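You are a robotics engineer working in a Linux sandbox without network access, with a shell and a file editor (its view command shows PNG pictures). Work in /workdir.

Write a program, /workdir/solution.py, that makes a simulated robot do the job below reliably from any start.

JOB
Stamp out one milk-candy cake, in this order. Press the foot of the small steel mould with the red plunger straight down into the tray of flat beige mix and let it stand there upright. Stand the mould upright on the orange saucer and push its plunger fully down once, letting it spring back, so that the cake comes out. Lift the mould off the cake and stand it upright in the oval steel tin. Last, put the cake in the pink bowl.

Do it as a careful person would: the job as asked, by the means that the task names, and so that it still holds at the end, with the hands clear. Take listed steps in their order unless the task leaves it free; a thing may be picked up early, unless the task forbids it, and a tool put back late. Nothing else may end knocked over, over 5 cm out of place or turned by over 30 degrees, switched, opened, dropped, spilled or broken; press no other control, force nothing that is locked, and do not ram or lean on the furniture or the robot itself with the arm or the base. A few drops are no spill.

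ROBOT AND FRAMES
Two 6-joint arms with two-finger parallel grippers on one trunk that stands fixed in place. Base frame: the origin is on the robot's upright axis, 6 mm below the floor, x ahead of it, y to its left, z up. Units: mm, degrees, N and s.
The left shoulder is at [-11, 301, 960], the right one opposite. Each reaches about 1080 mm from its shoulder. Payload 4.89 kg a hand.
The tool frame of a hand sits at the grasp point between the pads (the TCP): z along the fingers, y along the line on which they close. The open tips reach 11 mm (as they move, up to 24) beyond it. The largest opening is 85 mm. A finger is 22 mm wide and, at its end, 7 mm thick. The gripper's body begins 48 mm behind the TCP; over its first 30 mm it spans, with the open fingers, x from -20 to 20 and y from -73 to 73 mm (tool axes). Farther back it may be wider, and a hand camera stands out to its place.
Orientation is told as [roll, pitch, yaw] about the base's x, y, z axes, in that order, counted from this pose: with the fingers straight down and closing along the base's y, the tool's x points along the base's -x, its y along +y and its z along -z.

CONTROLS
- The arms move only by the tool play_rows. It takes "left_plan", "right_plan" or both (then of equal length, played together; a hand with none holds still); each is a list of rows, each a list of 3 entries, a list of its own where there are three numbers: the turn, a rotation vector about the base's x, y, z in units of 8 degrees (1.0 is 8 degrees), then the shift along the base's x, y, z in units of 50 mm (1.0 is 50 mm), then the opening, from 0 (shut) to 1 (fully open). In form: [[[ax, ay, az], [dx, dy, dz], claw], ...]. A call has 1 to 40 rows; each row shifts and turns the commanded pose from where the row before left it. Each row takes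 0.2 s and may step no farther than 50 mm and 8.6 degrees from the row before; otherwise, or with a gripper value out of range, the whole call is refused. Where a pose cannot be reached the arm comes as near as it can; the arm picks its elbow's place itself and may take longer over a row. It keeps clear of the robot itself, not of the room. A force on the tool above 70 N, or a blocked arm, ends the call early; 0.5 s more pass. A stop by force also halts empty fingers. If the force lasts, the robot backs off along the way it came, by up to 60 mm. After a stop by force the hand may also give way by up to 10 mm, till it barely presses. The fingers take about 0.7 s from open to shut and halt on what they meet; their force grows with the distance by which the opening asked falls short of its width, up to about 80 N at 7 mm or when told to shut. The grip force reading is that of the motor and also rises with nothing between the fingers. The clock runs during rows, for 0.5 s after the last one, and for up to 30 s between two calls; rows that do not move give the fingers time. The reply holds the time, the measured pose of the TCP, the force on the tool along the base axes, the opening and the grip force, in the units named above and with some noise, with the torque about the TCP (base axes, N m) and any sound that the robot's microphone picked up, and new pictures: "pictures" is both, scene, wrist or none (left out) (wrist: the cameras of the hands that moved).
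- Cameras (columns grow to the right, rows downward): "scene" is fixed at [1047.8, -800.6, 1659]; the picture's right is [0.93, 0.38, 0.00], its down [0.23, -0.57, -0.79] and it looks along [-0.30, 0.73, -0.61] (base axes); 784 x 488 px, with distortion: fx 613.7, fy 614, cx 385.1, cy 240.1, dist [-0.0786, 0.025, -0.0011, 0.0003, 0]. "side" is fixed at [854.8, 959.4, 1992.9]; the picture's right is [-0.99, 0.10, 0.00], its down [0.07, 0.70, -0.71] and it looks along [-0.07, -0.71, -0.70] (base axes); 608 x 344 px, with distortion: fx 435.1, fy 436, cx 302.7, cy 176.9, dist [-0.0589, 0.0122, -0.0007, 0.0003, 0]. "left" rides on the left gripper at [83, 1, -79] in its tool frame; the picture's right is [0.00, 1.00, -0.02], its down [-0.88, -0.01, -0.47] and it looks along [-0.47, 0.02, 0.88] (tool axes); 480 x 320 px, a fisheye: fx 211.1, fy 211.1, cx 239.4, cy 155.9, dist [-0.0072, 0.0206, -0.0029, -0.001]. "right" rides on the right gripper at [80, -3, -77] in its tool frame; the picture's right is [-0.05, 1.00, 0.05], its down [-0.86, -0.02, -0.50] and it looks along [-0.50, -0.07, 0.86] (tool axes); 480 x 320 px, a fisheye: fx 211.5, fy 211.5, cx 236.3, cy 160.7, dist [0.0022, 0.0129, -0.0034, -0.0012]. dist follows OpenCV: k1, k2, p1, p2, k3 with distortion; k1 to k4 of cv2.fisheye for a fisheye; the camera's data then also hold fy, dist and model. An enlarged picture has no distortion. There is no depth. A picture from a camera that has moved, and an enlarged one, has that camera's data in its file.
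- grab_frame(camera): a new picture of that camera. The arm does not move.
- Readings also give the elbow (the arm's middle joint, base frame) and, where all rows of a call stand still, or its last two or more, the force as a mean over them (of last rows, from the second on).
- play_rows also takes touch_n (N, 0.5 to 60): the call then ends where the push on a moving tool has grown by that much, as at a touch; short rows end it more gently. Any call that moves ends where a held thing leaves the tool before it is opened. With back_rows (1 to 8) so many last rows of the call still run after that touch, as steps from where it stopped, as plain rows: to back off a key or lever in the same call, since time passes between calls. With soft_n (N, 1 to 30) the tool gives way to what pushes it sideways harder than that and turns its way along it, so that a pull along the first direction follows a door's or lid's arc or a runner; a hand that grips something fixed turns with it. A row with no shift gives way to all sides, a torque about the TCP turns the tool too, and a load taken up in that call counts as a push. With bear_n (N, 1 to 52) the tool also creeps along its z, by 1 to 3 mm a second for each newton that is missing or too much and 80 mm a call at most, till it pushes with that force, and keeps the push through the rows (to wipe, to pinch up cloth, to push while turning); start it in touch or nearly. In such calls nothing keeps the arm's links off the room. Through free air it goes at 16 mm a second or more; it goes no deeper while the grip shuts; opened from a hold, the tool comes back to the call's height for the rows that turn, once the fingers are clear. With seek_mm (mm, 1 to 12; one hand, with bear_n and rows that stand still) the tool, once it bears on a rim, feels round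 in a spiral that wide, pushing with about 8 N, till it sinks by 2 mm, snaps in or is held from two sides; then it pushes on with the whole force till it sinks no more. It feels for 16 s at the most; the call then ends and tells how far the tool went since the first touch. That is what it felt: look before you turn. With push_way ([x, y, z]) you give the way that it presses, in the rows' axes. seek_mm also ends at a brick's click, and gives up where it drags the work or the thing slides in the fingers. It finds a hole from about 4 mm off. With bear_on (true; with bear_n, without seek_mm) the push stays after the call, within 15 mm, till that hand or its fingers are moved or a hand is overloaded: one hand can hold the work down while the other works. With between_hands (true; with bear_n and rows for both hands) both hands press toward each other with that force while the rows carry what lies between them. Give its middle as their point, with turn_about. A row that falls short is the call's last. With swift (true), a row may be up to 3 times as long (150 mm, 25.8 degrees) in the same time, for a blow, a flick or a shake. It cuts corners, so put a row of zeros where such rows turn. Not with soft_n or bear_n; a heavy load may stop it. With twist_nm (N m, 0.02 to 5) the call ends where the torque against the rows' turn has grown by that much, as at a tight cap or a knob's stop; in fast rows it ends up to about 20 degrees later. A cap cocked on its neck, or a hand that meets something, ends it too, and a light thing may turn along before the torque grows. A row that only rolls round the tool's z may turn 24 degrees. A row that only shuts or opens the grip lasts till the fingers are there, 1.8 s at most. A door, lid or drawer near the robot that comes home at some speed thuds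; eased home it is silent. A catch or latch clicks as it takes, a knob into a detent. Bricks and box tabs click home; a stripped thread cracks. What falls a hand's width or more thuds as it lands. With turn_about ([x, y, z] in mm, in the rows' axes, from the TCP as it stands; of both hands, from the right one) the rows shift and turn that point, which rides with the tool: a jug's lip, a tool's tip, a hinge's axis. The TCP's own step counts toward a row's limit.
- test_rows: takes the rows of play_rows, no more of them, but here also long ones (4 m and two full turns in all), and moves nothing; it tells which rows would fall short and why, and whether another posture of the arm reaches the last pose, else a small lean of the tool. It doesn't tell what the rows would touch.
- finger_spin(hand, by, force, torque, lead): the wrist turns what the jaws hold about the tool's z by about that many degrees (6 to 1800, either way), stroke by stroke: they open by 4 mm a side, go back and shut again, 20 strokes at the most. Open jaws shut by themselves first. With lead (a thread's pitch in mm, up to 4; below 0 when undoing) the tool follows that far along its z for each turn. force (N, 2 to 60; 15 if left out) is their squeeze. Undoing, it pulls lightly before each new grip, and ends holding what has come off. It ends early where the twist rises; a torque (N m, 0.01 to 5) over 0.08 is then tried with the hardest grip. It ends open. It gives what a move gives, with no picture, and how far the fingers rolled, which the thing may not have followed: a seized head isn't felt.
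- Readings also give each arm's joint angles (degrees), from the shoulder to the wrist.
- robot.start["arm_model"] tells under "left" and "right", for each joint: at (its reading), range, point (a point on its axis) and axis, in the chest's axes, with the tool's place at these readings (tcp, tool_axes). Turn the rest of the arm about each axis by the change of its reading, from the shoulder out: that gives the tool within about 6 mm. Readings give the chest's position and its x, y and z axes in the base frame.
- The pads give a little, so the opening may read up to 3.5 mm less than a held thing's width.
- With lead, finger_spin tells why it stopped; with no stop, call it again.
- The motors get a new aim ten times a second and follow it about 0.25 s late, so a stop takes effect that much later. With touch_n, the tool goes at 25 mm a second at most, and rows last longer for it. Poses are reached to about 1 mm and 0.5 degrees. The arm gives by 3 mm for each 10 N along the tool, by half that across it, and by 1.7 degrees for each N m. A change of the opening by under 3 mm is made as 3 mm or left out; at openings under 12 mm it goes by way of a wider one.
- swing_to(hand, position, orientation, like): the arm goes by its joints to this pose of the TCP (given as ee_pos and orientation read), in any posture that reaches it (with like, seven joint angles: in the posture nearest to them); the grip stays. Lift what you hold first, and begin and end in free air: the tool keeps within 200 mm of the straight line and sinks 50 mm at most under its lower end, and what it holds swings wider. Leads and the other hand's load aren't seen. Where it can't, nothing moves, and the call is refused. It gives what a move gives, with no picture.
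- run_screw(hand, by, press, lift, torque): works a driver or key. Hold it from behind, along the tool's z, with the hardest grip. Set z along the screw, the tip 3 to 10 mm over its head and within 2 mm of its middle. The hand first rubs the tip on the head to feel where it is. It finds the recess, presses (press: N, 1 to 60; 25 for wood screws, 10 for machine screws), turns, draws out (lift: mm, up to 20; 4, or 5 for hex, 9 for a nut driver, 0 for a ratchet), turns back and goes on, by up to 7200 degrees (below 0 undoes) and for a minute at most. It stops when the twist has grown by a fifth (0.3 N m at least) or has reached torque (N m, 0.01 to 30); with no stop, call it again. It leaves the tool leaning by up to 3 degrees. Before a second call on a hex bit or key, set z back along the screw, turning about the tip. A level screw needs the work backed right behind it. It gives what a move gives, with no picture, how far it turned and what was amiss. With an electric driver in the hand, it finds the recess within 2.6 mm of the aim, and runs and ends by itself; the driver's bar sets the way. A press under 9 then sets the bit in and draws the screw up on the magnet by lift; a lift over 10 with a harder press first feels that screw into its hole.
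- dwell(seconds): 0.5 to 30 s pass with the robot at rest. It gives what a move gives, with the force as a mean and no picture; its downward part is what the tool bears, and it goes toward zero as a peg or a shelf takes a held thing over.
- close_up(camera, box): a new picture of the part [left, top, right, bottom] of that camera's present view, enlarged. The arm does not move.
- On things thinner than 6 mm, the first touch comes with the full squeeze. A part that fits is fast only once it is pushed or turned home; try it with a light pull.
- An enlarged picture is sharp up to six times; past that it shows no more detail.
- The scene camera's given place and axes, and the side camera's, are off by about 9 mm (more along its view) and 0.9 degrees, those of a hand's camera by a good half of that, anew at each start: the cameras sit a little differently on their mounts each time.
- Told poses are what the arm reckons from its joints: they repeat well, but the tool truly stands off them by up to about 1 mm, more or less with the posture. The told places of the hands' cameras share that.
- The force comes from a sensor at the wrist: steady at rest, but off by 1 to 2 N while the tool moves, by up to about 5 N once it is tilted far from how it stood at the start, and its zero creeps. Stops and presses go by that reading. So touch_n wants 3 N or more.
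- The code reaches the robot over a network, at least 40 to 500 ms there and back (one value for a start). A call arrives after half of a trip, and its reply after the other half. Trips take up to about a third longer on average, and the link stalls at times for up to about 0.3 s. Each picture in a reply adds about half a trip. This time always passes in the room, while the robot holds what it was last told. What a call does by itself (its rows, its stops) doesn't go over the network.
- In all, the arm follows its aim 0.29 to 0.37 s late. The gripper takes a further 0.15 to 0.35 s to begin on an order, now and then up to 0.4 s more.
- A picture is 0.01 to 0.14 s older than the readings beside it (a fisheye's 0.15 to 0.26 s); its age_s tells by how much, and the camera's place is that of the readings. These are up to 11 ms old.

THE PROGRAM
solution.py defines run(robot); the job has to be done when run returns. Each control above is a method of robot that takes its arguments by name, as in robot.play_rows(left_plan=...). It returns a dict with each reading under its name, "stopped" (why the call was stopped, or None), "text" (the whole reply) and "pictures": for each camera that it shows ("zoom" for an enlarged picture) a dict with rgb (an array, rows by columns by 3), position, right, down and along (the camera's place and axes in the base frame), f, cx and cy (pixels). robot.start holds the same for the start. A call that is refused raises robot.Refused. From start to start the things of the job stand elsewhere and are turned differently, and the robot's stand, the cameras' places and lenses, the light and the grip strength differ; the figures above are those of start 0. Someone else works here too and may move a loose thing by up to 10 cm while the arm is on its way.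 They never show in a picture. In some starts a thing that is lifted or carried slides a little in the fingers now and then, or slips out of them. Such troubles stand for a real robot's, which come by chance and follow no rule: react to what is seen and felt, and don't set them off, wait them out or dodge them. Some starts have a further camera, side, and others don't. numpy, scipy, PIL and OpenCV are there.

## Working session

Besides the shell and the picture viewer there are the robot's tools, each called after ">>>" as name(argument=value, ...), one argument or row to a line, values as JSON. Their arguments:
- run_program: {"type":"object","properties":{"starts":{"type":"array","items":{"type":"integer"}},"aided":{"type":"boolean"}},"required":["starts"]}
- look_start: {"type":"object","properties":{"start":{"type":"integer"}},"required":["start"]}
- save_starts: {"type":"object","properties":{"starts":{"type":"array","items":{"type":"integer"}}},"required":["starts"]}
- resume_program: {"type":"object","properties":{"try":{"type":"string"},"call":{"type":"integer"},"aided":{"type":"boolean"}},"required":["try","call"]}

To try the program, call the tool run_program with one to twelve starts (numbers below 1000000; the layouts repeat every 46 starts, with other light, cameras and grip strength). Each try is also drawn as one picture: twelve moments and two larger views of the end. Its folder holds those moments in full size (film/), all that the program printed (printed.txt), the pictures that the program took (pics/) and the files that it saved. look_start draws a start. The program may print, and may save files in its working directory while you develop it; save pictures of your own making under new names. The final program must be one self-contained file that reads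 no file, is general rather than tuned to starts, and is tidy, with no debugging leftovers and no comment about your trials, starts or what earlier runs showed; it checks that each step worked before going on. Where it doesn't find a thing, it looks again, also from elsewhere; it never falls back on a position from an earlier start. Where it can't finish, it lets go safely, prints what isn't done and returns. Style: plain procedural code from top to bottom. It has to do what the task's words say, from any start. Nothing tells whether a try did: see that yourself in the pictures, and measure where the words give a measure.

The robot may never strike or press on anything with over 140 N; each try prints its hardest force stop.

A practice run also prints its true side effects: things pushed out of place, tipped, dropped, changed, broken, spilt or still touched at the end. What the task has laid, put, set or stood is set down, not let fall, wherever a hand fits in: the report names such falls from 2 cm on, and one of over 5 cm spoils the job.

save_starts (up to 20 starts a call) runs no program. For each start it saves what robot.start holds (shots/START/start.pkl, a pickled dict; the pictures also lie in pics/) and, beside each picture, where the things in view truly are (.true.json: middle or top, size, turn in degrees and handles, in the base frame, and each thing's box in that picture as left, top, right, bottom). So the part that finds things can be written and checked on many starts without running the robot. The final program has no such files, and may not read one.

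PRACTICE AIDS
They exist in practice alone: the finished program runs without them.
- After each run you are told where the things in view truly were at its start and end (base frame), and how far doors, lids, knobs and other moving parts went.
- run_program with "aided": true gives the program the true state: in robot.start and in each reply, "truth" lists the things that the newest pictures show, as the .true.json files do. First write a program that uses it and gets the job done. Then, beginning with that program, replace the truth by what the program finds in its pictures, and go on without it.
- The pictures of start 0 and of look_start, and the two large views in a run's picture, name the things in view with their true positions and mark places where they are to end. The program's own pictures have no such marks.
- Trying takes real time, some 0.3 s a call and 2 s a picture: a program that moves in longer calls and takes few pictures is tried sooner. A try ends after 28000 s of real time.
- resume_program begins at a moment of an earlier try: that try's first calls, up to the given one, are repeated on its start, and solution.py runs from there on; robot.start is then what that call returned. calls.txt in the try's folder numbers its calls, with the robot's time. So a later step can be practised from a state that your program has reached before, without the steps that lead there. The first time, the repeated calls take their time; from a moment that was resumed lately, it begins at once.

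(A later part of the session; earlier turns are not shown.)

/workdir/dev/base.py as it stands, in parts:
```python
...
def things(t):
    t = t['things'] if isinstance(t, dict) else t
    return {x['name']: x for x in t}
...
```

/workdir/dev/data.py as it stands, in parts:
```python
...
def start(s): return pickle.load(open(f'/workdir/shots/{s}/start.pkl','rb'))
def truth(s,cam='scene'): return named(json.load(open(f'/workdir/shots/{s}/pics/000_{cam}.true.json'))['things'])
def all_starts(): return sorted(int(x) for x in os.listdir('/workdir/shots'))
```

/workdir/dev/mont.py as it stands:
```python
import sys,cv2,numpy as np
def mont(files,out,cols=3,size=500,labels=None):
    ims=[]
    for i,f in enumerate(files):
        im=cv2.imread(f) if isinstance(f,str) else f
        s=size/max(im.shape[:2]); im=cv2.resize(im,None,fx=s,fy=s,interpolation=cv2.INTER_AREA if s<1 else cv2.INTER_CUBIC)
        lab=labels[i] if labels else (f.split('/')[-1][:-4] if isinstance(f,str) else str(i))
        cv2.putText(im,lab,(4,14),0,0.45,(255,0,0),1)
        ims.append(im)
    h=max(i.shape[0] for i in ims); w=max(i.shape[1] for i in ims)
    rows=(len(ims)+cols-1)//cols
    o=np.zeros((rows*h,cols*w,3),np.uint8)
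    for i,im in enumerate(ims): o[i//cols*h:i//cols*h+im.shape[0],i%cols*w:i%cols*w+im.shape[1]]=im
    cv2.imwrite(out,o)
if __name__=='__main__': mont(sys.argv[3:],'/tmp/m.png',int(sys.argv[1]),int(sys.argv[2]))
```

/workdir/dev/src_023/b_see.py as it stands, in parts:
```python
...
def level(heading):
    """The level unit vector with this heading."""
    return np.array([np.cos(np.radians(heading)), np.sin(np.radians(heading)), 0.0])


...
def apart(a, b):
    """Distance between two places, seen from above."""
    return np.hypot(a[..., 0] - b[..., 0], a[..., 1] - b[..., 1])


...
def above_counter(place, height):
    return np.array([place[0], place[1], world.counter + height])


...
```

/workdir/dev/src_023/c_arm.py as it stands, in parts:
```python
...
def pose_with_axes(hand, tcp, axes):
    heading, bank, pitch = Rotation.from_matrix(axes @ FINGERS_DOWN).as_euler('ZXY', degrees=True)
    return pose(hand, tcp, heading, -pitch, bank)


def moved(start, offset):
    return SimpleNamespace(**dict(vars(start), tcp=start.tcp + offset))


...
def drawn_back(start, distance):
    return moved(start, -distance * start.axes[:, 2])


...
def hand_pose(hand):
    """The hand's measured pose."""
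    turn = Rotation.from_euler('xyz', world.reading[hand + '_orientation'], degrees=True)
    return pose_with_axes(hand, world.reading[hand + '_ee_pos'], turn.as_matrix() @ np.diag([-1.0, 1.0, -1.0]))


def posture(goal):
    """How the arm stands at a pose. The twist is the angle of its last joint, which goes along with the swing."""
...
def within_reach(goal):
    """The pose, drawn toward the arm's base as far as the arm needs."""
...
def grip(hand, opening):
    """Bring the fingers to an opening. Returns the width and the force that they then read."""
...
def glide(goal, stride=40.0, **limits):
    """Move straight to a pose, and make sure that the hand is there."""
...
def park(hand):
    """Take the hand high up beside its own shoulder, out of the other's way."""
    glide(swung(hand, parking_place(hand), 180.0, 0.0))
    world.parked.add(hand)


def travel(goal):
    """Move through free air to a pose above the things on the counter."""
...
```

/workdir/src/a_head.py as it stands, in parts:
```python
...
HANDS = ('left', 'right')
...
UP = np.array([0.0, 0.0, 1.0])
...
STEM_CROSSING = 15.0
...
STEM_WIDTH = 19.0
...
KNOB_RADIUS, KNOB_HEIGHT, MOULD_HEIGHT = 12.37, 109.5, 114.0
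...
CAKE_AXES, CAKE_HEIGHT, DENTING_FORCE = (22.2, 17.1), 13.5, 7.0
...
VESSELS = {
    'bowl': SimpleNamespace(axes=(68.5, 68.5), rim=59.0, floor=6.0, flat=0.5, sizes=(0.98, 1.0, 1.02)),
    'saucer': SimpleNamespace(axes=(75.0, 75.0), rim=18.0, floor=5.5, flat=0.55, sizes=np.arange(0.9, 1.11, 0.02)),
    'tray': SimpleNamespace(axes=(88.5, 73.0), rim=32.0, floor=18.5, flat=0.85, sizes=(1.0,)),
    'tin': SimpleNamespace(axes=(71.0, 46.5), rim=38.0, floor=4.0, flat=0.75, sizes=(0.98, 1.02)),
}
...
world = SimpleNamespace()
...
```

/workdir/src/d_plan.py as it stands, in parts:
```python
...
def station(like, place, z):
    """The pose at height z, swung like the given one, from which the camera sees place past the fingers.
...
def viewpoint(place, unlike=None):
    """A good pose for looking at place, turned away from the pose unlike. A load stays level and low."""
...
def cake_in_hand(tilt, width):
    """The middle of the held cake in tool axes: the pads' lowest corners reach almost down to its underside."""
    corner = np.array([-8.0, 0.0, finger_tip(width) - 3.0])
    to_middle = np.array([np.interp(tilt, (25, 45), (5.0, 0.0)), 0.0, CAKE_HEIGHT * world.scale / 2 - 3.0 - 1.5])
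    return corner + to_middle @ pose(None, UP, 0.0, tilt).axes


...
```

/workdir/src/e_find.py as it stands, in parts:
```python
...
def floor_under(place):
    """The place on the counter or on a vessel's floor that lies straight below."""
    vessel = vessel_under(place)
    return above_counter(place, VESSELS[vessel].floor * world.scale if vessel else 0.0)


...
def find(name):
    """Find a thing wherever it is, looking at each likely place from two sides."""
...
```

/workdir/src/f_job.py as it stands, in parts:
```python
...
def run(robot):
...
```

```bash
cd /workdir && cat src/d_plan.py src/e_find.py
```

```text
# ---------------------------------------------------------------- planning

@cache
def gripper_points(opening):
    """Points on the edges of the gripper's underside, in tool axes."""
    tip, face = finger_tip(opening), opening / 2
    lines = [[(-10, face, tip), (-10, face + 7, tip), (-11, face + 13, tip - 20), (-13.5, face + 14, tip - 38),
              (-13.5, face + 30, tip - 47), (-13.5, 69, -72), (-20, 38, -83), (-30, 24, -101)],
             [(10, face, tip), (10, face + 7, tip), (11, face + 13, tip - 20)],
             [(-19.5, face + 12, tip - 40), (-19.5, 18, -77)],
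             [(-20, 0, -48), (-38, 0, -90), (-58, 20, -95), (-58, 20, -125), (-42, 0, -140), (-42, 0, -HAND_LENGTH)]]
    half = np.concatenate([np.linspace(a, b, 12) for line in lines for a, b in zip(line, line[1:])])
    return np.r_[half, half * (1, -1, 1)]


def extent(name):
    """The radius and the height of the upright cylinder that holds a thing."""
    if name == 'mould':
        return BAR_AXES[0] * world.scale, world.things[name].place[2] - world.counter + MOULD_HEIGHT * world.scale
    return VESSELS[name].axes[0] * world.scale, VESSELS[name].rim * world.scale


def effort(goal, working_on=()):
    """How awkward a pose is: infinite where the arm can't take it or would touch another known thing."""
    arm = posture(goal)
    if arm.span > LONGEST_SPAN + 0.1 or arm.ahead < 200 or arm.link[2] < -0.65 or not 7.5 < arm.twist < 352.5:
        return np.inf
    links = np.concatenate([np.linspace(a, b, 12) for a, b in zip(arm.joints, arm.joints[1:])])
    fingers = goal.tcp + gripper_points(STEM_OPENING) @ goal.axes.T
    room = links[:, 2].min() - world.counter - 60
    for name in world.things.keys() - {'cake', world.held}:
        radius, height = extent(name)
        for points, thickness in [(links, 55)] + [(fingers, 0)] * (name not in working_on):
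            beside, above = apart(points, world.things[name].place) - radius, points[:, 2] - world.counter - height
            room = min(room, np.hypot(np.maximum(beside, 0), np.maximum(above, 0)).min() - thickness)
    other = OTHER_HAND[goal.hand]
    other_arm = np.linspace(world.base[other], parking_place(other), 4)
    arms_apart = apart(np.r_[links, [goal.tcp]], other_arm[:, None]).min()
    if room < 3 or arms_apart < 300:
        return np.inf
    wrist_outward = np.hypot(*arm.joints[-1, :2]) - np.hypot(*goal.tcp[:2]) + HAND_LENGTH * np.hypot(*goal.axes[:2, 2])
    excesses = (arm.span - 770) / 40, (380 - arm.ahead) / 80, (25 - room) / 10, (420 - arms_apart) / 60
    return wrist_outward / 80 + np.maximum(excesses, 0).sum()


def detour(goal):
    """How far the robot has to go from where it is to take up a pose."""
    return abs(posture(goal).swing - posture(hand_pose(goal.hand)).swing) / 400 + 0.3 * (goal.hand in world.parked)


def cheapest(options):
    """The choice of least cost among (cost, choice), or None if none is possible."""
    cost, choice = min(options, key=lambda option: option[0], default=(np.inf, None))
    return choice if np.isfinite(cost) else None


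def required(plan, what):
    if plan is None:
        raise Stuck(f'no arm can {what}')
    return plan


def inside_counter(place):
    """How far a place lies within the part of the counter that is certain, because things stand or stood on it."""
    places = np.array([world.mould_stood] + [world.things[name].place for name in VESSELS])
    return cv2.pointPolygonTest(cv2.convexHull(places[:, :2].astype(np.float32)), tuple(place[:2]), True) + 55


def station(like, place, z):
    """The pose at height z, swung like the given one, from which the camera sees place past the fingers.

    A held mould hides much more, so the hand then stops well short of the place, on its way and over the counter.
    """
    if world.held == 'mould':
        here = hand_pose(like.hand).tcp
        stops = [np.r_[place[:2], z] - 180 * level(like.heading + aside) for aside in range(-65, 66, 13)]
        tcp = min(stops, key=lambda stop: apart(stop, here) - 3 * min(inside_counter(stop), 55))
    else:
        camera, sight = like.axes @ CAMERA_MOUNT, like.axes @ CLEAR_SIGHT
        tcp = place - camera - sight * (place[2] - camera[2] - z) / sight[2]
    return swung(like.hand, tcp, posture(like).swing, like.tilt)


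def viewpoint(place, unlike=None):
    """A good pose for looking at place, turned away from the pose unlike. A load stays level and low."""
    hands, tilts, z, options = HANDS, (45.0, 25.0), SURVEY_Z, []
    if world.holder:
        hands, tilts, z = [world.holder], [hand_pose(world.holder).tilt], world.counter + TRAVEL_HEIGHT
    for hand, swing, tilt in product(hands, SWINGS[::2], tilts):
        wanted = station(swung(hand, place, swing, tilt), place, z)
        view = within_reach(wanted)
        alike = unlike is not None and abs(wrap(view.heading - unlike.heading)) < 35
        options.append((effort(view) + apart(view.tcp, wanted.tcp) / 50 + detour(view) + 5 * alike, view))
    return cheapest(options)


def stem_pose(like, foot):
    """The pose, turned like the given one, in which the fingers hold the stem of a mould that stands at foot."""
    crossing = foot + UP * (FOOT_HEIGHT * world.scale + 17.5)
    return drawn_back(pose(like.hand, crossing, like.heading, like.tilt), STEM_CROSSING)


def stem_effort(goal, vessel):
    """The effort of holding the stem at a pose and of lifting the foot from there over the vessel's rim."""
    lift = 12 + (VESSELS[vessel].rim - VESSELS[vessel].floor if vessel else 25) * world.scale
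    ways = goal, moved(goal, UP * lift), within_reach(drawn_back(goal, 150))
    return max(effort(way, ('mould', vessel)) for way in ways)


def settings(hand, tilt, swing, foot, vessel):
    """The ways, as (cost, pose), to stand the mould at foot when it is held with this tilt and swing."""
    goals = [(stem_pose(swung(hand, foot, other, tilt), foot), other) for other in SWINGS]
    return [(stem_effort(goal, vessel) + abs(other - swing) / 150, goal) for goal, other in goals
            if (other < 180) == (swing < 180)]


def plan_mould_grasp(vessel):
    """The best grasp of the mould for taking it to a vessel; the bar must lie along or across the fingers."""
    mould, options = world.things['mould'], []
    for hand, tilt, quarter, slack in product(HANDS, (45.0, 50.0), range(4), (0, -7, 7)):
        grasp = stem_pose(pose(hand, mould.place, mould.yaw + 90 * quarter + slack, tilt), mould.place)
        cost = stem_effort(grasp, vessel_under(mould.place)) + abs(slack) / 7 + (tilt - 45) / 4 + detour(grasp)
        if np.isfinite(cost):
            onward = settings(hand, tilt, posture(grasp).swing, world.things[vessel].place, vessel)
            options.append((cost + min(30, *(option[0] for option in onward)), grasp))
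    return cheapest(options)


def headroom(goal, opening):
    """How far the hand and its camera stay above the counter and the vessels' floors and walls."""
    underside = gripper_points(round(opening))
    camera = CAMERA_MOUNT + np.array(list(product((-18, 18), repeat=3)))
    points = goal.tcp + np.r_[underside, underside * (-1, 1, 1), camera] @ goal.axes.T
    ground = [np.interp(out_from_middle(name, points), (shape.flat, 0.93, 1.05, 1.06),
                        (shape.floor, shape.rim, shape.rim, 0)) for name, shape in VESSELS.items()]
    return (points[:, 2] - world.counter - np.max(ground, 0) * world.scale).min()


def slanted_holds(hand, foot, axis, slant):
    """The ways, as (cost, pose), to hold at a slant the stem of a mould that points from foot along axis."""
    lean, options = Rotation.align_vectors([axis], [UP])[0].as_matrix(), []
    crossing = foot + axis * (FOOT_HEIGHT * world.scale + np.interp(abs(slant), (55, 115), (17.5, 33.0)))
    for turn in range(0, 360, 8):
        axes = lean @ pose(hand, foot, turn, slant).axes
        if axes[2, 2] < -0.4 and abs(axes[2, 1]) < 0.8:
            hold = drawn_back(pose_with_axes(hand, crossing, axes), STEM_CROSSING)
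            lack = max(0.0, 2.0 - headroom(hold, TIGHT_OPENING))
            hold = drawn_back(hold, lack)
            if lack < 6:
                cost = max(effort(way, world.things) for way in (hold, drawn_back(hold, 30), moved(hold, UP * 20)))
                options.append((cost + lack / 2 + 2 * abs(axes[2, 1]), hold))
    return options


def plan_righting(foot, axis, slants):
    """The ways, as (cost, (pose, slant)), to take hold of a mould that points from foot along axis."""
    return [(cost + abs(abs(slant) - 62) / 30, (hold, slant))
            for hand, slant in product(HANDS, slants) for cost, hold in slanted_holds(hand, foot, axis, slant)]


def plan_laying(hand, slant, spot):
    """The best pose for laying the held mould flat on a spot, turned so that it can be righted from there."""
    options = []
    for heading in range(0, 360, 30):
        axis = unit(level(heading) - 0.1 * UP)
        foot = spot + (FOOT_AXES[0] * UP - MOULD_HEIGHT / 2 * level(heading)) * world.scale
        onward = min([30] + [cost for cost, _ in plan_righting(foot, axis, RIGHTING_SLANTS[:1])])
        options += [(cost + onward + detour(hold), hold) for cost, hold in slanted_holds(hand, foot, axis, slant)]
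    return cheapest(options)


def plan_push():
    """The best pose in which the lower edge of the shut fingers' tips rests on the middle of the knob."""
    top, options = world.things['mould'].place + UP * MOULD_HEIGHT * world.scale, []
    for hand, swing, tilt in product(HANDS, SWINGS, (45.0, 55.0)):
        push = swung(hand, top, swing, tilt)
        push = moved(push, -push.axes @ (-10.1, 0.0, finger_tip(0.0) - 0.9))
        ways = moved(push, UP * 12), within_reach(moved(drawn_back(push, 70), -UP * 20))
        options.append((max(effort(way, ('mould',)) for way in ways) + 3 * detour(push) + (tilt - 45) / 5, push))
    return cheapest(options)


def rise_over_bowl(points, margin):
    """How far points, given from the counter under the bowl's middle, must rise to clear the bowl by margin."""
    radii, heights = np.array(BOWL_PROFILE) * world.scale
    distance = np.hypot(points[:, 0], points[:, 1])
    wall = np.max([np.interp(distance + shift, radii, heights) for shift in (-margin, 0, margin)], 0)
    return (wall + margin - points[:, 2]).max()


def releases(hand, grasp_tilt, width):
    """The ways, as (cost, pose), to let go of the cake as low in the bowl as the hand gets without touching it."""
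    bowl, options = above_counter(world.things['bowl'].place, 0.0), []
    middle, over_rim = cake_in_hand(grasp_tilt, width), VESSELS['bowl'].rim * world.scale + 25
    edge = outline(np.full(2, np.mean(CAKE_AXES) * world.scale), 0, count=24)[0] - UP * CAKE_HEIGHT * world.scale / 2
    edge = edge @ pose(hand, bowl, 0.0, grasp_tilt).axes
    fingers = gripper_points(width + 8) - middle
    for tilt, beyond in product(np.arange(20.0, 56.0, 2.5), range(-32, 13, 4)):
        if abs(tilt - grasp_tilt) > 30:
            continue
        axes, ahead = pose(hand, bowl, 0.0, tilt).axes, beyond * level(0)
        height = max(rise_over_bowl(ahead + fingers @ axes.T, 3.0), rise_over_bowl(ahead + edge @ axes.T, 1.5))
        fall = height - (VESSELS['bowl'].floor + CAKE_HEIGHT / 2) * world.scale
        for swing in (14, 20, 28, 40, 55, 305, 320, 332, 340, 346) if fall < 44 else ():
            goal = swung(hand, bowl, swing, tilt)
            goal = moved(goal, UP * height + beyond * level(goal.heading) - goal.axes @ middle)
            entry = moved(goal, UP * (over_rim - height) - (36 + beyond) * level(goal.heading))
            cost = max(effort(goal, ('bowl',)), effort(entry, ('bowl',))) + fall / 4 + max(0, fall - 17) / 2
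            options.append((cost + abs(beyond) / 20 + (abs(tilt - grasp_tilt) / 15) ** 2, goal))
    return [option for option in options if np.isfinite(option[0])]


def same_side(a, b):
    """Whether the hand gets from one pose to the other without turning all the way round."""
    return (posture(a).swing < 180) == (posture(b).swing < 180)


def plan_release(hand, grasp_tilt, width):
    """The best pose for letting go of the held cake in the bowl; None if the other hand would get much lower."""
    now = hand_pose(hand)
    own = [(cost, goal) for cost, goal in releases(hand, grasp_tilt, width) if same_side(goal, now)]
    return cheapest(own + [(max(cost + 4, 8), None) for cost, _ in releases(OTHER_HAND[hand], 35.0, width)])


def cake_in_hand(tilt, width):
    """The middle of the held cake in tool axes: the pads' lowest corners reach almost down to its underside."""
    corner = np.array([-8.0, 0.0, finger_tip(width) - 3.0])
    to_middle = np.array([np.interp(tilt, (25, 45), (5.0, 0.0)), 0.0, CAKE_HEIGHT * world.scale / 2 - 3.0 - 1.5])
    return corner + to_middle @ pose(None, UP, 0.0, tilt).axes


def cake_width(heading):
    """The cake's width between fingers that come with this heading."""
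    cosine, sine = level(heading - world.things['cake'].yaw)[:2]
    return 2 * world.scale * world.things['cake'].size * np.hypot(CAKE_AXES[0] * sine, CAKE_AXES[1] * cosine)


def cake_pose(like, place, width):
    """The pose, turned like the given one, in which the fingers hold a cake that lies at place."""
    middle = place + UP * CAKE_HEIGHT * world.scale / 2
    return pose(like.hand, middle - like.axes @ cake_in_hand(like.tilt, width), like.heading, like.tilt)


def plan_cake_grasp():
    """The best grasp of the cake for taking it to the bowl, across its narrow side if that can be."""
    cake, options = world.things['cake'], []
    narrow = cake_width(cake.yaw)
    for hand, tilt in product(HANDS, (10.0, 25.0, 35.0, 42.5, 50.0, 55.0)):
        grasps = []
        for swing in SWINGS:
            grasp = swung(hand, cake.place, swing, tilt)
            width = cake_width(grasp.heading)
            grasp = cake_pose(grasp, cake.place, width)
            ways = grasp, moved(grasp, UP * 20), within_reach(station(grasp, cake.place, world.counter + TRAVEL_HEIGHT))
            cost = max(effort(way, VESSELS) for way in ways) + (width - narrow) / 5 + abs(tilt - 25) / 30
            lack = max(0.0, -headroom(grasp, width + 12))
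            if lack < 20:
                grasps.append((cost + lack, grasp))
        if cheapest(grasps):
            onward = sorted(releases(hand, tilt, narrow + 4), key=lambda option: option[0])
            for cost, grasp in grasps:
                cost += next((more for more, goal in onward if same_side(goal, grasp)), 50)
                options.append((cost + detour(grasp), grasp))
    return cheapest(options)


# ---------------------------------------------------------------- finding things

def placed(cam, camera):
    """The picture with its camera's place corrected."""
    if camera in world.camera_error:
        return dict(cam, position=cam['position'] + hand_pose(camera).axes @ world.camera_error[camera])
    return cam


def picture(camera):
    """A new balanced picture. An empty hand first checks its camera's place against its pads."""
    wide = balanced(world.robot.grab_frame(camera=camera)['pictures'][camera])
    if camera in HANDS and camera not in world.camera_error and world.opening[camera] == LOOK_OPENING:
        pads = world.robot.close_up(camera=camera, box=[140, 170, 340, 290])['pictures']['zoom']
        now = hand_pose(camera)
        error = camera_error(balanced(pads, wide['white']), now.tcp, now.axes, world.reading[camera + '_gripper_width'])
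        if error is not None:
            world.camera_error[camera] = error
    return placed(wide, camera)


def enlarged(camera, wide, place, radius):
    """An enlarged picture of the surroundings of a place that the wide picture shows, with the same colours."""
    half = max(20.0, radius * wide['f'] / np.linalg.norm(place - wide['position']))
    size = wide['rgb'].shape[1::-1]
    pixel = np.clip(project(wide, place), 0, size)
    box = [int(value) for value in np.r_[np.maximum(pixel - half, 0), np.minimum(pixel + half, size)]]
    close = placed(world.robot.close_up(camera=camera, box=box)['pictures']['zoom'], camera)
    colour, wanted = (top_view(cam, place, 40, 2.0)[0].mean((0, 1)) + 1e-3 for cam in (close, wide))
    return balanced(close, colour / wanted)


def out_from_middle(name, places):
    """How far places lie from a vessel's middle, seen from above: 1 on its rim."""
    vessel = world.things[name]
    offsets = (places - vessel.place) @ np.array([level(vessel.yaw), level(vessel.yaw + 90)]).T
    return np.linalg.norm(offsets / VESSELS[name].axes, np.inf if name == 'tray' else 2, axis=-1) / world.scale


def vessel_under(place):
    """The name of the vessel that has this place within its rim, or None."""
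    return next((name for name in VESSELS if name in world.things and out_from_middle(name, place) < 0.9), None)


def floor_under(place):
    """The place on the counter or on a vessel's floor that lies straight below."""
    vessel = vessel_under(place)
    return above_counter(place, VESSELS[vessel].floor * world.scale if vessel else 0.0)


def see_knob(hand, near):
    """The knob's place by its direction and apparent size, with the enlarged and the wide picture of it; or None."""
    wide = picture(hand)
    for guess in knob_candidates(wide, near, 170, near[2] - world.counter)[:2]:
        close = enlarged(hand, wide, guess, 55)
        found = knob_outline(close, guess)
        if found:
            middle, half_axes = found
            origin = close['position']
            line = (middle - origin) * KNOB_RADIUS * world.scale / half_axes[1]
            return SimpleNamespace(place=origin + line, origin=origin, line=line, close=close, wide=wide)
    return None


def sight_knob(view, near, z):
    """From three views at height z: the knob's place, its size against the expected, and the pictures; or None."""
    view, sights, meetings = within_reach(station(view, near, z)), [], []
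    for aside, back in ((-55, 0), (0, 70), (55, 0)):
        travel(moved(view, aside * view.axes[:, 1] - back * level(view.heading)))
        sights += filter(None, [see_knob(view.hand, near)])
    for a, b in combinations(sights, 2):
        stretch = np.linalg.lstsq(np.array([a.line, -b.line]).T, b.origin - a.origin, rcond=None)[0]
        ends = a.origin + stretch[0] * a.line, b.origin + stretch[1] * b.line
        if np.abs(stretch - 1).max() < 0.2 and np.linalg.norm(ends[0] - ends[1]) < 3:
            meetings.append([*np.mean(ends, 0), stretch.mean()])
    if not meetings:
        return None
    meeting = np.median(meetings, 0)
    return meeting[:3], meeting[3], [sight.wide for sight in sights]


def see_mould(hand, near):
    """The mould as the hand sees it, if it stands upright with its plunger up."""
    knob = see_knob(hand, near + UP * KNOB_HEIGHT * world.scale)
    if knob is None:
        return None
    foot = floor_under(knob.place)
    if abs(knob.place[2] - foot[2] - KNOB_HEIGHT * world.scale) > 3 + 0.03 * np.linalg.norm(knob.line):
        return None
    foot[:2] = at_height(knob.close, knob.place, foot[2] + KNOB_HEIGHT * world.scale)[:2]
    return SimpleNamespace(place=foot, upright=True, yaw=mould_yaw(knob.close, foot))


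def see_cake(hand, near):
    """The cake as the hand sees it, if it lies flat."""
    wide = picture(hand)
    rough = match_shape(wide, 'cake', near, 130, 1.2, sizes=(0.96, 1.02))
    if rough.score < LEAST_MATCH:
        return None
    close = enlarged(hand, wide, rough.place + UP * CAKE_HEIGHT * world.scale, 60)
    cake = match_shape(close, 'cake', rough.place, 10, 0.6)
    return cake if cake.score > LEAST_CAKE_MATCH else None


def see_vessel(hand, name, near):
    """A vessel as the hand sees it. Right under a held thing, only the far half of its rim counts."""
    wide, now = picture(hand), hand_pose(hand)
    facing = now.heading if world.held == 'cake' or (world.held and apart(now.tcp, near) < 50) else None
    rough = match_shape(wide, name, near, 130, 2.5, facing=facing)
    return match_shape(wide, name, rough.place, 6, 1.2, facing=facing) if rough.score > LEAST_MATCH else None


def look(hand, name, near):
    """Look for a thing near a place with the hand as it stands. Returns whether it was seen."""
    if name == 'mould':
        thing = see_mould(hand, near)
    elif name == 'cake':
        thing = see_cake(hand, near)
    else:
        thing = see_vessel(hand, name, near)
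    if thing:
        world.things[name] = thing
    return thing is not None


def examine_mould(view, near):
    """Look closely for a mould that may stand, lean or lie near a place. Returns whether it was seen."""
    rough = see_knob(view.hand, near + UP * KNOB_HEIGHT * world.scale / 2)
    if rough is None:
        return False
    guess = at_height(rough.close, rough.place, np.clip(rough.place[2], world.counter + 10, world.counter + 130))
    found = sight_knob(view, guess, world.counter + TRAVEL_HEIGHT + 20)
    if found is None:
        return False
    knob, axis, score = mould_axis(found[2], found[0])
    foot = knob - axis * KNOB_HEIGHT * world.scale
    if (score < LEAST_MOULD_MATCH or axis[2] > 0.99) and look(view.hand, 'mould', floor_under(knob)):
        return True
    if score >= LEAST_MOULD_MATCH:
        world.things['mould'] = SimpleNamespace(place=foot, upright=False, axis=axis)
    return score >= LEAST_MOULD_MATCH


def overviews():
    """Wide pictures of the counter: from the fixed cameras, then from a hand at several places."""
    for hand in set(HANDS) - world.parked - {world.holder}:
        park(hand)
    for camera in ('scene', 'side'):
        if camera in world.robot.start['pictures']:
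            yield picture(camera)
    for heading in (0, 30, 60, -30, -60):
        view = viewpoint(above_counter(720 * level(heading), 0.0))
        if view:
            travel(view)
            yield picture(view.hand)


def rough_places(name):
    """Places where a thing may be: where it was last seen, then what the overviews show."""
    if name in world.things:
        yield world.things[name].place
    middle, within = (world.things['bowl'].place, 850) if 'bowl' in world.things else WHOLE_COUNTER
    for cam in overviews():
        if name == 'mould':
            yield from map(floor_under, knob_candidates(cam, middle, within, KNOB_HEIGHT * world.scale)[:2])
        else:
            match = match_shape(cam, name, middle, within, 2.0 if name == 'cake' else 3.0)
            if match.score > LEAST_MATCH:
                yield match.place


def find(name):
    """Find a thing wherever it is, looking at each likely place from two sides."""
    for place in rough_places(name):
        view = None
        for _ in range(2):
            view = viewpoint(place, view)
            if view:
                travel(view)
                if examine_mould(view, place) if name == 'mould' else look(view.hand, name, place):
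                    return
    raise Stuck(f'the {name} is not to be seen where and as it should be')


def unmoved(hand, name, tolerance):
    """Look at a thing again. Returns whether it is seen within tolerance of where it was."""
    before = world.things[name].place
    if look(hand, name, before):
        return apart(world.things[name].place, before) < tolerance
    rise(hand)
    find(name)
    return False


def bare_spot(hands):
    """A free place on the counter, between the things that stand on it, that these hands reach."""
    rims, options = np.empty((0, 3)), []
    for name, shape in VESSELS.items():
        vessel = world.things[name]
        rims = np.r_[rims, vessel.place + outline(shape.axes, vessel.yaw, name == 'tray')[0] * world.scale]
    middle = above_counter(rims.mean(0), 0.0)
    for x, y in product(range(-500, 501, 10), repeat=2):
        spot = middle + (x, y, 0)
        distance = max(apart(spot, world.base[hand]) for hand in hands)
        room, inside = apart(rims, spot).min(), inside_counter(spot)
        if 560 < distance < 1020 and room > 48 and inside > 35 and not vessel_under(spot):
            excesses = (distance - 800) / 100, (100 - room) / 35, (100 - inside) / 60
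            options.append((np.maximum(excesses, 0).sum(), spot))
    spot = required(cheapest(options), 'reach a free place')
    for limit in np.linspace(1.0, 1.6, TRIES):
        view = required(viewpoint(spot), 'look at the counter')
        travel(view)
        cam = picture(view.hand)
        options = [(cost + clutter(cam, other), other) for cost, other in options]
        spot = cheapest(options)
        if clutter(cam, spot) < limit:
            return spot
    raise Stuck('there is no free place on the counter')


def gauge_counter_roughly():
    """Get the counter's height from the bowl's apparent size: both go with the scale of the workplace."""
    for cam in overviews():
        bowl = match_shape(cam, 'bowl', *WHOLE_COUNTER, 3.0, np.arange(0.76, 1.3, 0.02))
        if bowl.score > LEAST_MATCH:
            rim = above_counter(bowl.place, VESSELS['bowl'].rim * world.scale)
            scale_per_depth = bowl.size * world.scale / (cam['position'][2] - rim[2])
            rim_height = COUNTER_HEIGHT + VESSELS['bowl'].rim
            world.scale = scale_per_depth * cam['position'][2] / (1 + scale_per_depth * rim_height)
            world.counter = COUNTER_HEIGHT * world.scale
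            bowl.place = above_counter(at_height(cam, rim, rim_height * world.scale), 0.0)
            world.things['bowl'] = bowl
            return
    raise Stuck('the bowl is not to be seen')


def gauge_counter():
    """Measure the scale and the counter's height on the knob."""
    for place in rough_places('mould'):
        guess = place + UP * KNOB_HEIGHT * world.scale
        view = viewpoint(guess)
        if view is None:
            continue
        travel(view)
        rough = see_knob(view.hand, guess)
        if rough is None or abs(rough.place[2] - guess[2]) > 140:
            continue
        found = sight_knob(view, rough.place, max(rough.place[2], guess[2]) + 85)
        if found:
            knob, size, _ = found
            world.scale *= size
            world.counter = knob[2] - KNOB_HEIGHT * world.scale
            if look(view.hand, 'mould', above_counter(knob, 0.0)):
                return
    raise Stuck('the mould is not to be seen')


def survey():
    """Find the counter and everything that the job needs. Returns whether all is found."""
    for hand in HANDS:
        park(hand)
    gauge_counter_roughly()
    for name in ('saucer', 'tray', 'tin'):
        place = next(rough_places(name), None)
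        if place is None:
            raise Stuck(f'the {name} is not to be seen')
        world.things[name] = SimpleNamespace(place=place, yaw=0.0)
    vessels, world.things = world.things, {}
    gauge_counter()
    world.mould_stood = world.things['mould'].place
    for name in sorted(vessels, key=lambda name: vessels[name].place[1] * -np.sign(world.things['mould'].place[1])):
        world.things[name] = vessels[name]
        find(name)
    return world.things.keys() == {'mould', *VESSELS}
```

```bash
cd /workdir && grep -l "short by" runs/0{13,14,15,16,17,18,19,20,21,22,23,24}_*/moves.txt 2>/dev/null | while read f; do echo "$f $(grep -c 'short by' $f)"; grep 'short by' $f | head -2 | sed -E 's/F\[[^]]*\] //; s/right hand out of reach, approached as far as the arm can: //; s/left hand out of reach, approached as far as the arm can: //' | cut -c1-260; done; grep -h "fell .* short" runs/*/printed.txt | sort | uniq -c
```

```text
runs/013_start1/moves.txt 4
112 t185.7 left n22 [703.5, -151.5, 989.1] [0.6, 44.6, 152.7] w16.7 gf36.1 q[33.7, 39.8, 0.0, 80.1, 164.3, 93.8, -175.4] None ['row 19 (row 19: joint 6 at its end (1 is at the shoulder); short by 8.0 mm and 2.0 degrees)']
113 t186.9 left n4 [699.9, -170.5, 989.3] [1.2, 44.9, 151.7] w16.7 gf35.7 q[34.8, 41.0, 0.0, 78.2, 164.0, 93.4, -175.4] None ['row 2 (row 2: joint 6 at its end (1 is at the shoulder); short by 16.0 mm and 4.0 degrees)']
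runs/013_start4/moves.txt 1
129 t288.8 right n3 [754.2, -174.1, 1086.9] [-1.2, 44.8, -176.4] w18.9 gf82.7 q[10.2, 18.5, 0.0, 98.0, 161.2, 93.5, -175.3] None ['row 1 (row 1: joint 6 at its end (1 is at the shoulder); short by 5.0 mm and 2.0 degrees)']
runs/013_start7/moves.txt 3
68 t110.8 right n30 [677.9, 70.8, 1017.1] [0.7, 43.9, -145.9] w17.2 gf33.6 q[27.5, 28.8, 0.0, 93.6, 166.1, 86.2, 175.3] None ['row 28 (row 28: joint 6 at its end (1 is at the shoulder); short by 21.0 mm and 4.0 degrees)']
69 t111.7 right n3 [679.3, 72.4, 1016.8] [0.8, 43.8, -145.9] w17.2 gf33.7 q[27.6, 29.1, 0.0, 93.2, 166.0, 86.3, 175.3] None ['row 1 (row 1: joint 6 at its end (1 is at the shoulder); short by 18.0 mm and 4.0 degrees)']
runs/024_start161/moves.txt 6
78 t144.4 right n17 [262.6, -571.3, 944.2] [-0.4, 44.7, 80.4] w16.7 gf96.6 q[-31.4, -29.4, 0.0, 158.9, 150.1, 130.7, -119.6] None ["row 13 (row 13: the arm would meet the robot's body; short by 18.0 mm and 2.0 degrees)"]
79 t145.4 right n5 [263.2, -570.7, 943.7] [-0.3, 44.7, 80.4] w16.7 gf97.1 q[-31.1, -29.3, 0.0, 158.9, 150.0, 130.7, -119.3] None ["row 1 (row 1: the arm would meet the robot's body; short by 25.0 mm and 3.0 degrees)"]
      1     raise Mishap(f'the {goal.hand} hand fell {miss:.0f} mm short')
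      1 <run_path>.Mishap: the left hand fell 189 mm short
      1 Trying again, because the left hand fell 17 mm short
      1 Trying again, because the right hand fell 12 mm short
      1 Trying again, because the right hand fell 18 mm short
      1 Trying again, because the right hand fell 25 mm short
      1 Trying again, because the right hand fell 76 mm short
```

```bash
cd /workdir && cat dev/sub.py; ls dev; cat dev/t12.py | head -60; sed -n 1,60p dev/data.py
```

```text
def sub(f,a,b):
    f='/workdir/src/'+f+'.py'; s=open(f).read(); assert s.count(a)==1,(f,a,s.count(a)); open(f,'w').write(s.replace(a,b))
def fn(f,name,new):
    import re
    f='/workdir/src/'+f+'.py'; s=open(f).read(); i=s.index('def '+name+'('); m=re.search(r'\n\n\n(?=def |# ---)',s[i:]); j=i+m.end() if m else len(s)
    new=new.strip('\n'); s=s[:i]+(new+'\n\n\n' if new else '')+s[j:]; open(f,'w').write(s.rstrip('\n')+'\n')
base.py
brief.py
brief.sh
cal1.py
data.py
drop.py
e1.py
e2.py
e3.py
e4.py
e5.py
e6.py
e7.py
force.py
mont.py
ov.py
rec.py
slips.py
src_023
src_before_topple
sub.py
t1.py
t10.py
t11.py
t12.py
t13.py
t14.py
t2.py
t3.py
t4.py
t5.py
t6.py
t7.py
t8.py
t9.py
wrap.py
exec(open('/workdir/dev/rec.py').read())
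ims=[]; done=set()
for run in sorted(glob.glob('/workdir/runs/0[12]*_start*'),reverse=True):
    s=int(run.split('start')[-1])
    if s%46 in done or not os.path.exists(run+'/looks.pkl'): continue
    Ls=[L for L in pickle.load(open(run+'/looks.pkl','rb')) if L['name']!='axis']
    H=[L for L in Ls if L['name'] in VESSELS and L['pose'].tcp[2]>1250 and L['ok']][:4]
    if len(H)<4 or 'mould' not in H[-1]['things']: continue
    done.add(s%46); L=H[-1]; d=start(0); world.base={h:np.add(d['chest position'],d['arm_model'][h]['point'][0]) for h in HANDS}
    world.counter,world.scale,world.things=L['counter'],L['scale'],dict(L['things']); world.mould_stood=world.things['mould'].place
    cams=[balanced(loadpic(run,h['pics'][0])) for h in H]; n=[]
    def viewpoint(p,z):
        global cur; cur=min(cams,key=lambda c:np.linalg.norm(project(c,p)-(240,110))); n.append(p); return SimpleNamespace(hand='right')
    travel=lambda v:0; picture=lambda h:cur
    try: p=bare_spot(HANDS); ok=True
    except Stuck as e: ok=False; print(s,e); p=n[-1] if n else None
    if p is None: continue
    im=show(top_view(cur,p,150,2.0)[0]); cv2.circle(im,(75,75),15,(0,200,0) if ok else (0,0,255)); cv2.putText(im,f'{s} n{len(n)} {clutter(cur,p):.2f}',(3,14),0,0.5,(0,0,255),1); ims.append(im)
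while len(ims)%8: ims.append(ims[0]*0)
cv2.imwrite('/tmp/m.png',np.vstack([np.hstack(ims[i:i+8]) for i in range(0,len(ims),8)]))
import json,glob,pickle,os,numpy as np
KEY={'polvoron mould':'mould','polvoron mix':'tray','saucer':'saucer','oval flan tin':'tin','melamine bowl':'bowl','mould plunger':'knob'}
def named(lst):
    o={}
    for i,t in enumerate(lst):
        if t['name'] in KEY and KEY[t['name']] not in o:
            t=dict(t); t['p']=np.array(t.get('centre',t.get('top'))); o[KEY[t['name']]]=t
    return o
def start(s): return pickle.load(open(f'/workdir/shots/{s}/start.pkl','rb'))
def truth(s,cam='scene'): return named(json.load(open(f'/workdir/shots/{s}/pics/000_{cam}.true.json'))['things'])
def all_starts(): return sorted(int(x) for x in os.listdir('/workdir/shots'))
```

```bash
cd /workdir; for f in t10 t11 t13 t14; do echo "--- $f"; head -30 dev/$f.py | cut -c1-220; done; cat dev/rec.py | cut -c1-200
```

```text
--- t10
# vessel seen past the held mould (pictures of knob_in_hand)
exec(open('/workdir/dev/rec.py').read())
import re
def held_pics(pats):
    for run in sorted(sum((glob.glob(f'/workdir/runs/{p}') for p in pats.split(',')),[])):
        if not os.path.exists(run+'/looks.pkl'): continue
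        Ls=[L for L in pickle.load(open(run+'/looks.pkl','rb')) if L['name']!='axis' and L['pics']]
        used={c for L in Ls for c in L['pics']}
        M={}
        for l in open(run+'/moves.txt'):
            m=re.match(r'(\d+) t\S+ (\w+) n\d+ (\[.*?\]) (\[.*?\]) F\[.*?\] w(\S+) gf(\S+)',l)
            if m: M[int(m[1])]=(m[2],np.array(eval(m[3])),eval(m[4]),float(m[5]),float(m[6]))
        for l in open(run+'/calls.txt'):
            c=int(l.split()[0])
            if 'grab_frame' in l and c not in used and c-1 in M and 14<M[c-1][3]<22 and M[c-1][4]>15:
                hand,p,o,w,f=M[c-1]; L=[L for L in Ls if L['pics'][0]<c][-1]
                world.base={'left':np.array([60,420,960.]),'right':np.array([60,-420,960.])}
                world.counter,world.scale,world.things=L['counter'],L['scale'],dict(L['things'])
                world.reading={hand+'_ee_pos':p,hand+'_orientation':o}
                v=vessel_under(p)
                if v is None: continue
                try: cam=balanced(loadpic(run,c))
                except IndexError: continue
                if L['error'] is not None: cam['position']=cam['position']+hand_pose(hand).axes@L['error']
                yield f"{run.split('/')[-1].replace('start','')}:{c}",v,hand,cam
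if __name__=='__main__':
    ims=[]
    for tag,v,hand,cam in held_pics(sys.argv[1]):
        ims.append(show(cam['rgb'])); cv2.putText(ims[-1],tag+' '+v,(5,20),0,0.6,(0,0,255),2)
    ims=ims[:12]
--- t11
__name__='x'
exec(open('/workdir/dev/t10.py').read())
R={'tray':[],'saucer':[]}
for tag,v,hand,cam in held_pics(sys.argv[1]):
    now=hand_pose(hand)
    if now.tcp[2]-world.counter>100 or v not in R: continue
    near=world.things[v].place
    r=match_shape(cam,v,near,130,2.5,facing=now.heading); f=match_shape(cam,v,r.place,6,1.2,facing=now.heading)
    R[v].append((r.score,apart(f.place,near),tag))
for v in R:
    R[v].sort(); print(v,len(R[v]),'lowest',[f'{a:.2f}/{b:.0f}/{t}' for a,b,t in R[v][:8]],'median %.2f'%R[v][len(R[v])//2][0])
    print('   farthest',[f'{a:.2f}/{b:.0f}/{t}' for a,b,t in sorted(R[v],key=lambda x:-x[1])[:6]])
--- t13
src=open('/workdir/dev/t5.py').read().split('for s in (map')[0]; exec(src)
for s in all_starts():
    d=start(s); T=truth(s); world.reading=dict(d)
    world.base={h:np.add(d['chest position'],d['arm_model'][h]['point'][0]) for h in HANDS}
    world.holder=world.held=None; world.counter=T['mould']['foot_top_z'][0]; world.scale=T['tin']['size'][0]/144
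    world.things={n:SimpleNamespace(place=above_counter(T[n]['p'],VESSELS[n].floor*world.scale if n in VESSELS else 0),yaw=T[n]['yaw'],size=1.0,upright=True) for n in('mould',*VESSELS)}
    use(None); m=world.things['mould']; pts=[]
    for v in ('tray','saucer','tin'):
        world.held=None; g=plan_mould_grasp(v); use(g); world.held='mould'
        p=cheapest(settings(g.hand,g.tilt,posture(g).swing,world.things[v].place,v))
        way=[m.place]+([within_reach(station(p,world.things[v].place,world.counter+135)).tcp] if p else [])+[world.things[v].place]
        for a,b in zip(way,way[1:]): pts+=list(np.linspace(a,b,60))
        m.place=world.things[v].place.copy()
        if p: m.yaw+=p.heading-g.heading; use(p)
    pts=np.array(pts); O={}
    for f in glob.glob(f'/workdir/shots/{s}/pics/*.true.json'):
        j=json.load(open(f))
        for t in (j if isinstance(j,list) else j['things']):
            if 'foot_top_z' in t and 'mould' not in t['name'] and t['foot_top_z'][1]-world.counter>45:
                c=np.array(t.get('centre',t.get('top')),float); O[t['name']]=(apart(pts,c).min()-max(t['size'][:2])/2-29,t['foot_top_z'][1]-world.counter)
    print(s,'; '.join(f'{n.split()[-1]} {a:.0f} h{b:.0f}' for n,(a,b) in sorted([o for o in O.items() if 'melamine' not in o[0]],key=lambda x:x[1][0])[:1]),end=' | ',flush=True)
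--- t14
exec(open('/workdir/dev/rec.py').read())
ims=[]; done=set()
for run in sorted(glob.glob('/workdir/runs/0[12]*_start*'),reverse=True):
    s=int(run.split('start')[-1])
    if s%46 in done or not os.path.exists(run+'/looks.pkl'): continue
    Ls=[L for L in pickle.load(open(run+'/looks.pkl','rb')) if L['name']!='axis']
    H=[L for L in Ls if L['name'] in VESSELS and L['pose'].tcp[2]>1250 and L['ok']][:4]
    if len(H)<4 or 'mould' not in H[-1]['things']: continue
    done.add(s%46); L=H[-1]; d=start(0); world.base={h:np.add(d['chest position'],d['arm_model'][h]['point'][0]) for h in HANDS}
    world.counter,world.scale,world.things=L['counter'],L['scale'],dict(L['things']); world.mould_stood=world.things['mould'].place
    cams=[]; n=[]
    for h in [L for L in Ls if L['holder'] and L['name'] in ('tray','saucer','tin') and L['pose'].tcp[2]-L['counter']>120]:
        try: cams.append(balanced(loadpic(run,h['pics'][0])))
        except IndexError: pass
    if not cams: continue
    def viewpoint(p):
        global cur; cur=min(cams,key=lambda c:np.linalg.norm(project(c,p)-(240,100))); n.append(p); return SimpleNamespace(hand='right')
    travel=lambda v:0; picture=lambda h:cur
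    try: p=bare_spot(HANDS); ok=True
    except Stuck as e: ok=False; print(s,e); p=n[-1] if n else None
    if p is None: continue
    im=show(top_view(cur,p,150,2.0)[0]); cv2.circle(im,(75,75),15,(0,200,0) if ok else (0,0,255)); cv2.putText(im,f'{s} n{len(n)} {clutter(cur,p):.2f}',(3,14),0,0.5,(0,0,255),1); ims.append(im)
while len(ims)%8: ims.append(ims[0]*0)
cv2.imwrite('/tmp/m.png',np.vstack([np.hstack(ims[i:i+8]) for i in range(0,len(ims),8)]))
import sys,time; sys.path.insert(0,'/workdir/dev')
from data import *
from mont import mont
exec(''.join(open(f).read() for f in sorted(glob.glob('/workdir/src/*.py'))))
np.set_printoptions(suppress=True,linewidth=200,precision=1)
def loadpic(run,call):
    calls=[int(l.split()[0]) for l in open(run+'/calls.txt') if 'close_up' in l or 'grab_frame' in l]
    f=sorted((x for x in glob.glob(f'{run}/pics/*.png') if '/000_' not in x),key=lambda x:int(x.split('/')[-1].split('_')[0]))[calls.index(call)][:-4]
    c=json.load(open(f+'.json')); c={k:(np.array(v) if isinstance(v,list) else v) for k,v in c.items()}
    c['rgb']=cv2.imread(f+'.png')[:,:,::-1].copy(); c['zoom']='zoom' in f; return c
def looks(pat,name):
    """yields (tag, record, wide, last zoom or None) and sets world"""
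    for run in sorted(sum((glob.glob(f'/workdir/runs/{p}') for p in pat.split(',')),[])):
        if not os.path.exists(run+'/looks.pkl'): continue
        for L in pickle.load(open(run+'/looks.pkl','rb')):
            if L['name'] not in name.split(','): continue
            try: P=[loadpic(run,c) for c in L['pics']]
            except IndexError: continue
            world.base={'left':np.array([60,420,960.]),'right':np.array([60,-420,960.])}
            world.counter,world.scale,world.things=L['counter'],L['scale'],dict(L['things'])
            w=balanced(P[0]); P=[w]+[balanced(p,w['white']) for p in P[1:]]
            if L['error'] is not None: P=[dict(p,position=p['position']+L['pose'].axes@L['error']) for p in P]
            yield f"{run.split('/')[-1].replace('start','')}:{L['pics'][0]}",L,P[0],(P[-1] if len(P)>1 else None)
def show(im,g=170): return np.ascontiguousarray(np.clip(im*g,0,255).astype(np.uint8)[:,:,::-1])
```

```bash
cd /workdir && cat > dev/dry.py <<'EOF'
# kinematic dry run of the whole job with perfect sight: python3 dev/dry.py SEED0 SEED1 [shift]
import sys,time,copy; sys.path.insert(0,'/workdir/dev')
from data import *
exec(''.join(open(f).read() for f in sorted(glob.glob('/workdir/src/*.py'))))
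from multiprocessing import Pool
import io,contextlib
S=SimpleNamespace()
class Fake:
    Refused=Exception
    def play_rows(self,left_plan=None,right_plan=None,**k):
        hand='left' if left_plan else 'right'; rows=left_plan or right_plan
        p=good=hand_pose(hand)
        for r in rows:
            assert np.linalg.norm(r[0])*8<=8.6 and np.linalg.norm(r[1])<=1 and 0<=r[2]<=1
            p=pose_with_axes(hand,p.tcp+np.array(r[1])*50,Rotation.from_rotvec(np.array(r[0])*8,degrees=True).as_matrix()@p.axes)
            a=posture(p); S.span=min(S.span,a.span); S.ahead=min(S.ahead,a.ahead)
            bad=[w for w,c in (('near',a.span<156),('far',a.span>816),('twist',not 4.6<a.twist<355.4)) if c]
            if bad: S.bad.add(bad[0]+'@'+S.where)
            else: good=p
        d=dict(world.reading); d['stopped']=None; d[hand+'_ee_pos']=good.tcp
        d[hand+'_orientation']=Rotation.from_matrix(good.axes@np.diag([-1.,1,-1])).as_euler('xyz',degrees=True)
        d[hand+'_gripper_width']=max(rows[-1][2]*85,STEM_WIDTH*world.scale)
        return d
def look(hand,name,near):
    S.where=name; world.things[name]=copy.deepcopy(S.T[name]); return True
def sight_knob(view,near,z):
    view=within_reach(station(view,near,z))
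    for aside,back in ((-55,0),(0,70),(55,0)): travel(moved(view,aside*view.axes[:,1]-back*level(view.heading)))
def examine_mould(view,near): return look(0,'mould',0)
def survey():
    for h in HANDS: park(h)
    knob=S.T['mould'].place+UP*KNOB_HEIGHT*world.scale
    view=viewpoint(knob); travel(view); sight_knob(view,knob,knob[2]+85); look(0,'mould',0); world.mould_stood=S.T['mould'].place
    for name in sorted(VESSELS,key=lambda n:S.T[n].place[1]*-np.sign(knob[1])):
        world.things[name]=S.T[name]; find(name)
    return True
picture=lambda h:None; clutter=lambda c,p:0
holds_something=lambda h:world.holder==h
knob_in_hand=lambda h:np.zeros(3)
def feel_down(hand,depth,force): glide(moved(hand_pose(hand),-UP*{25:8,32:23,10:8}[depth])); return True
def push_to_stop(push):
    glide(moved(push,-UP*15)); glide(moved(push,UP*10)); m=S.T['mould']; S.T['cake']=SimpleNamespace(place=m.place,yaw=m.yaw,size=1.0); return True
def pinch(hand,width): grip(hand,width)
_let_go=let_go
def let_go(hand,opening):
    if world.held:
        now=hand_pose(hand); t=S.T[world.held]=copy.deepcopy(S.T[world.held]); t.yaw+=now.heading-world.grasp.heading
        if world.held=='mould': t.place=floor_under(drawn_back(now,-STEM_CROSSING).tcp); S.n+=1
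        else:
            c=now.tcp+now.axes@cake_in_hand(world.grasp.tilt,opening-8); t.place=floor_under(c); S.fall.append(round(c[2]-t.place[2]-CAKE_HEIGHT*world.scale/2))
    _let_go(hand,opening)
def one(a):
    s,seed=a; rng=np.random.default_rng([s,seed]); d=start(s); T=truth(s)
    world.counter=c=T['mould']['foot_top_z'][0]; world.scale=k=T['tin']['size'][0]/144
    S.T={n:SimpleNamespace(place=above_counter(T[n]['p'],VESSELS[n].floor*k if n in VESSELS else 0),yaw=T[n]['yaw'],size=1.0,upright=True) for n in('mould',*VESSELS)}
    if seed:
        R={'mould':60,'tray':110,'saucer':80,'tin':75,'bowl':72}
        for n in S.T:
            for _ in range(20):
                p=S.T[n].place+level(rng.uniform(0,360))*rng.uniform(0,SHIFT)
                if all(apart(p,S.T[o].place)>(R[n]+R[o])*k for o in S.T if o!=n): S.T[n].place=p; break
        S.T['mould'].yaw=rng.uniform(0,180)
    S.bad=set(); S.span=S.ahead=1e3; S.where=''; S.n=0; S.fall=[]
    r=Fake(); r.start=d
    g=globals(); sv=g['survey']
    def sv2(): world.counter,world.scale=c,k; return sv()
    g['survey']=sv2; o=io.StringIO()
    with contextlib.redirect_stdout(o): run(r)
    g['survey']=sv; out=o.getvalue().strip().split('\n')
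    return s,seed,out,S.bad,round(S.span),round(S.ahead),S.n,S.fall
if __name__=='__main__':
    SHIFT=float(sys.argv[3]) if len(sys.argv)>3 else 50
    with Pool(os.cpu_count()) as P: res=P.map(one,[(s,e) for e in range(int(sys.argv[1]),int(sys.argv[2])) for s in all_starts()],1)
    for r in res:
        if len(r[2])>1 or not r[2][0].startswith('Done') or r[3] or max(r[7])>=20: print(r[0],r[1],[x[:100] for x in dict.fromkeys(r[2]) if not x.startswith('Done')][-3:],*r[3:])
    print(len(res),'runs; done',sum(any(x.startswith('Done') for x in r[2]) for r in res),'min span',sorted(r[4] for r in res)[:8],'min ahead',sorted(r[5] for r in res)[:8],'relays',sum(r[6]>3 for r in res),'handover',sum(len(r[7])>1 for r in res))
EOF
nproc; time OMP_NUM_THREADS=1 OPENBLAS_NUM_THREADS=1 python3 dev/dry.py 0 2
```

```text
2
23 0 ['Trying again, because the right hand fell 49 mm short', 'Trying again, because the right hand fell 29 mm short', 'Trying again, because the right hand fell 21 mm short'] {'near@mould'} 144 59 3 [2]
0 1 [] set() 534 153 3 [21]
13 1 [] set() 445 144 3 [24]
26 1 [] set() 438 171 3 [31]
27 1 [] set() 478 153 3 [29]
32 1 [] set() 441 150 3 [28]
68 runs; done 68 min span [144, 158, 211, 219, 297, 298, 312, 313] min ahead [59, 81, 81, 94, 132, 132, 144, 144] relays 4 handover 1
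real	5m13.163s
user	10m8.028s
sys	0m0.258s
```

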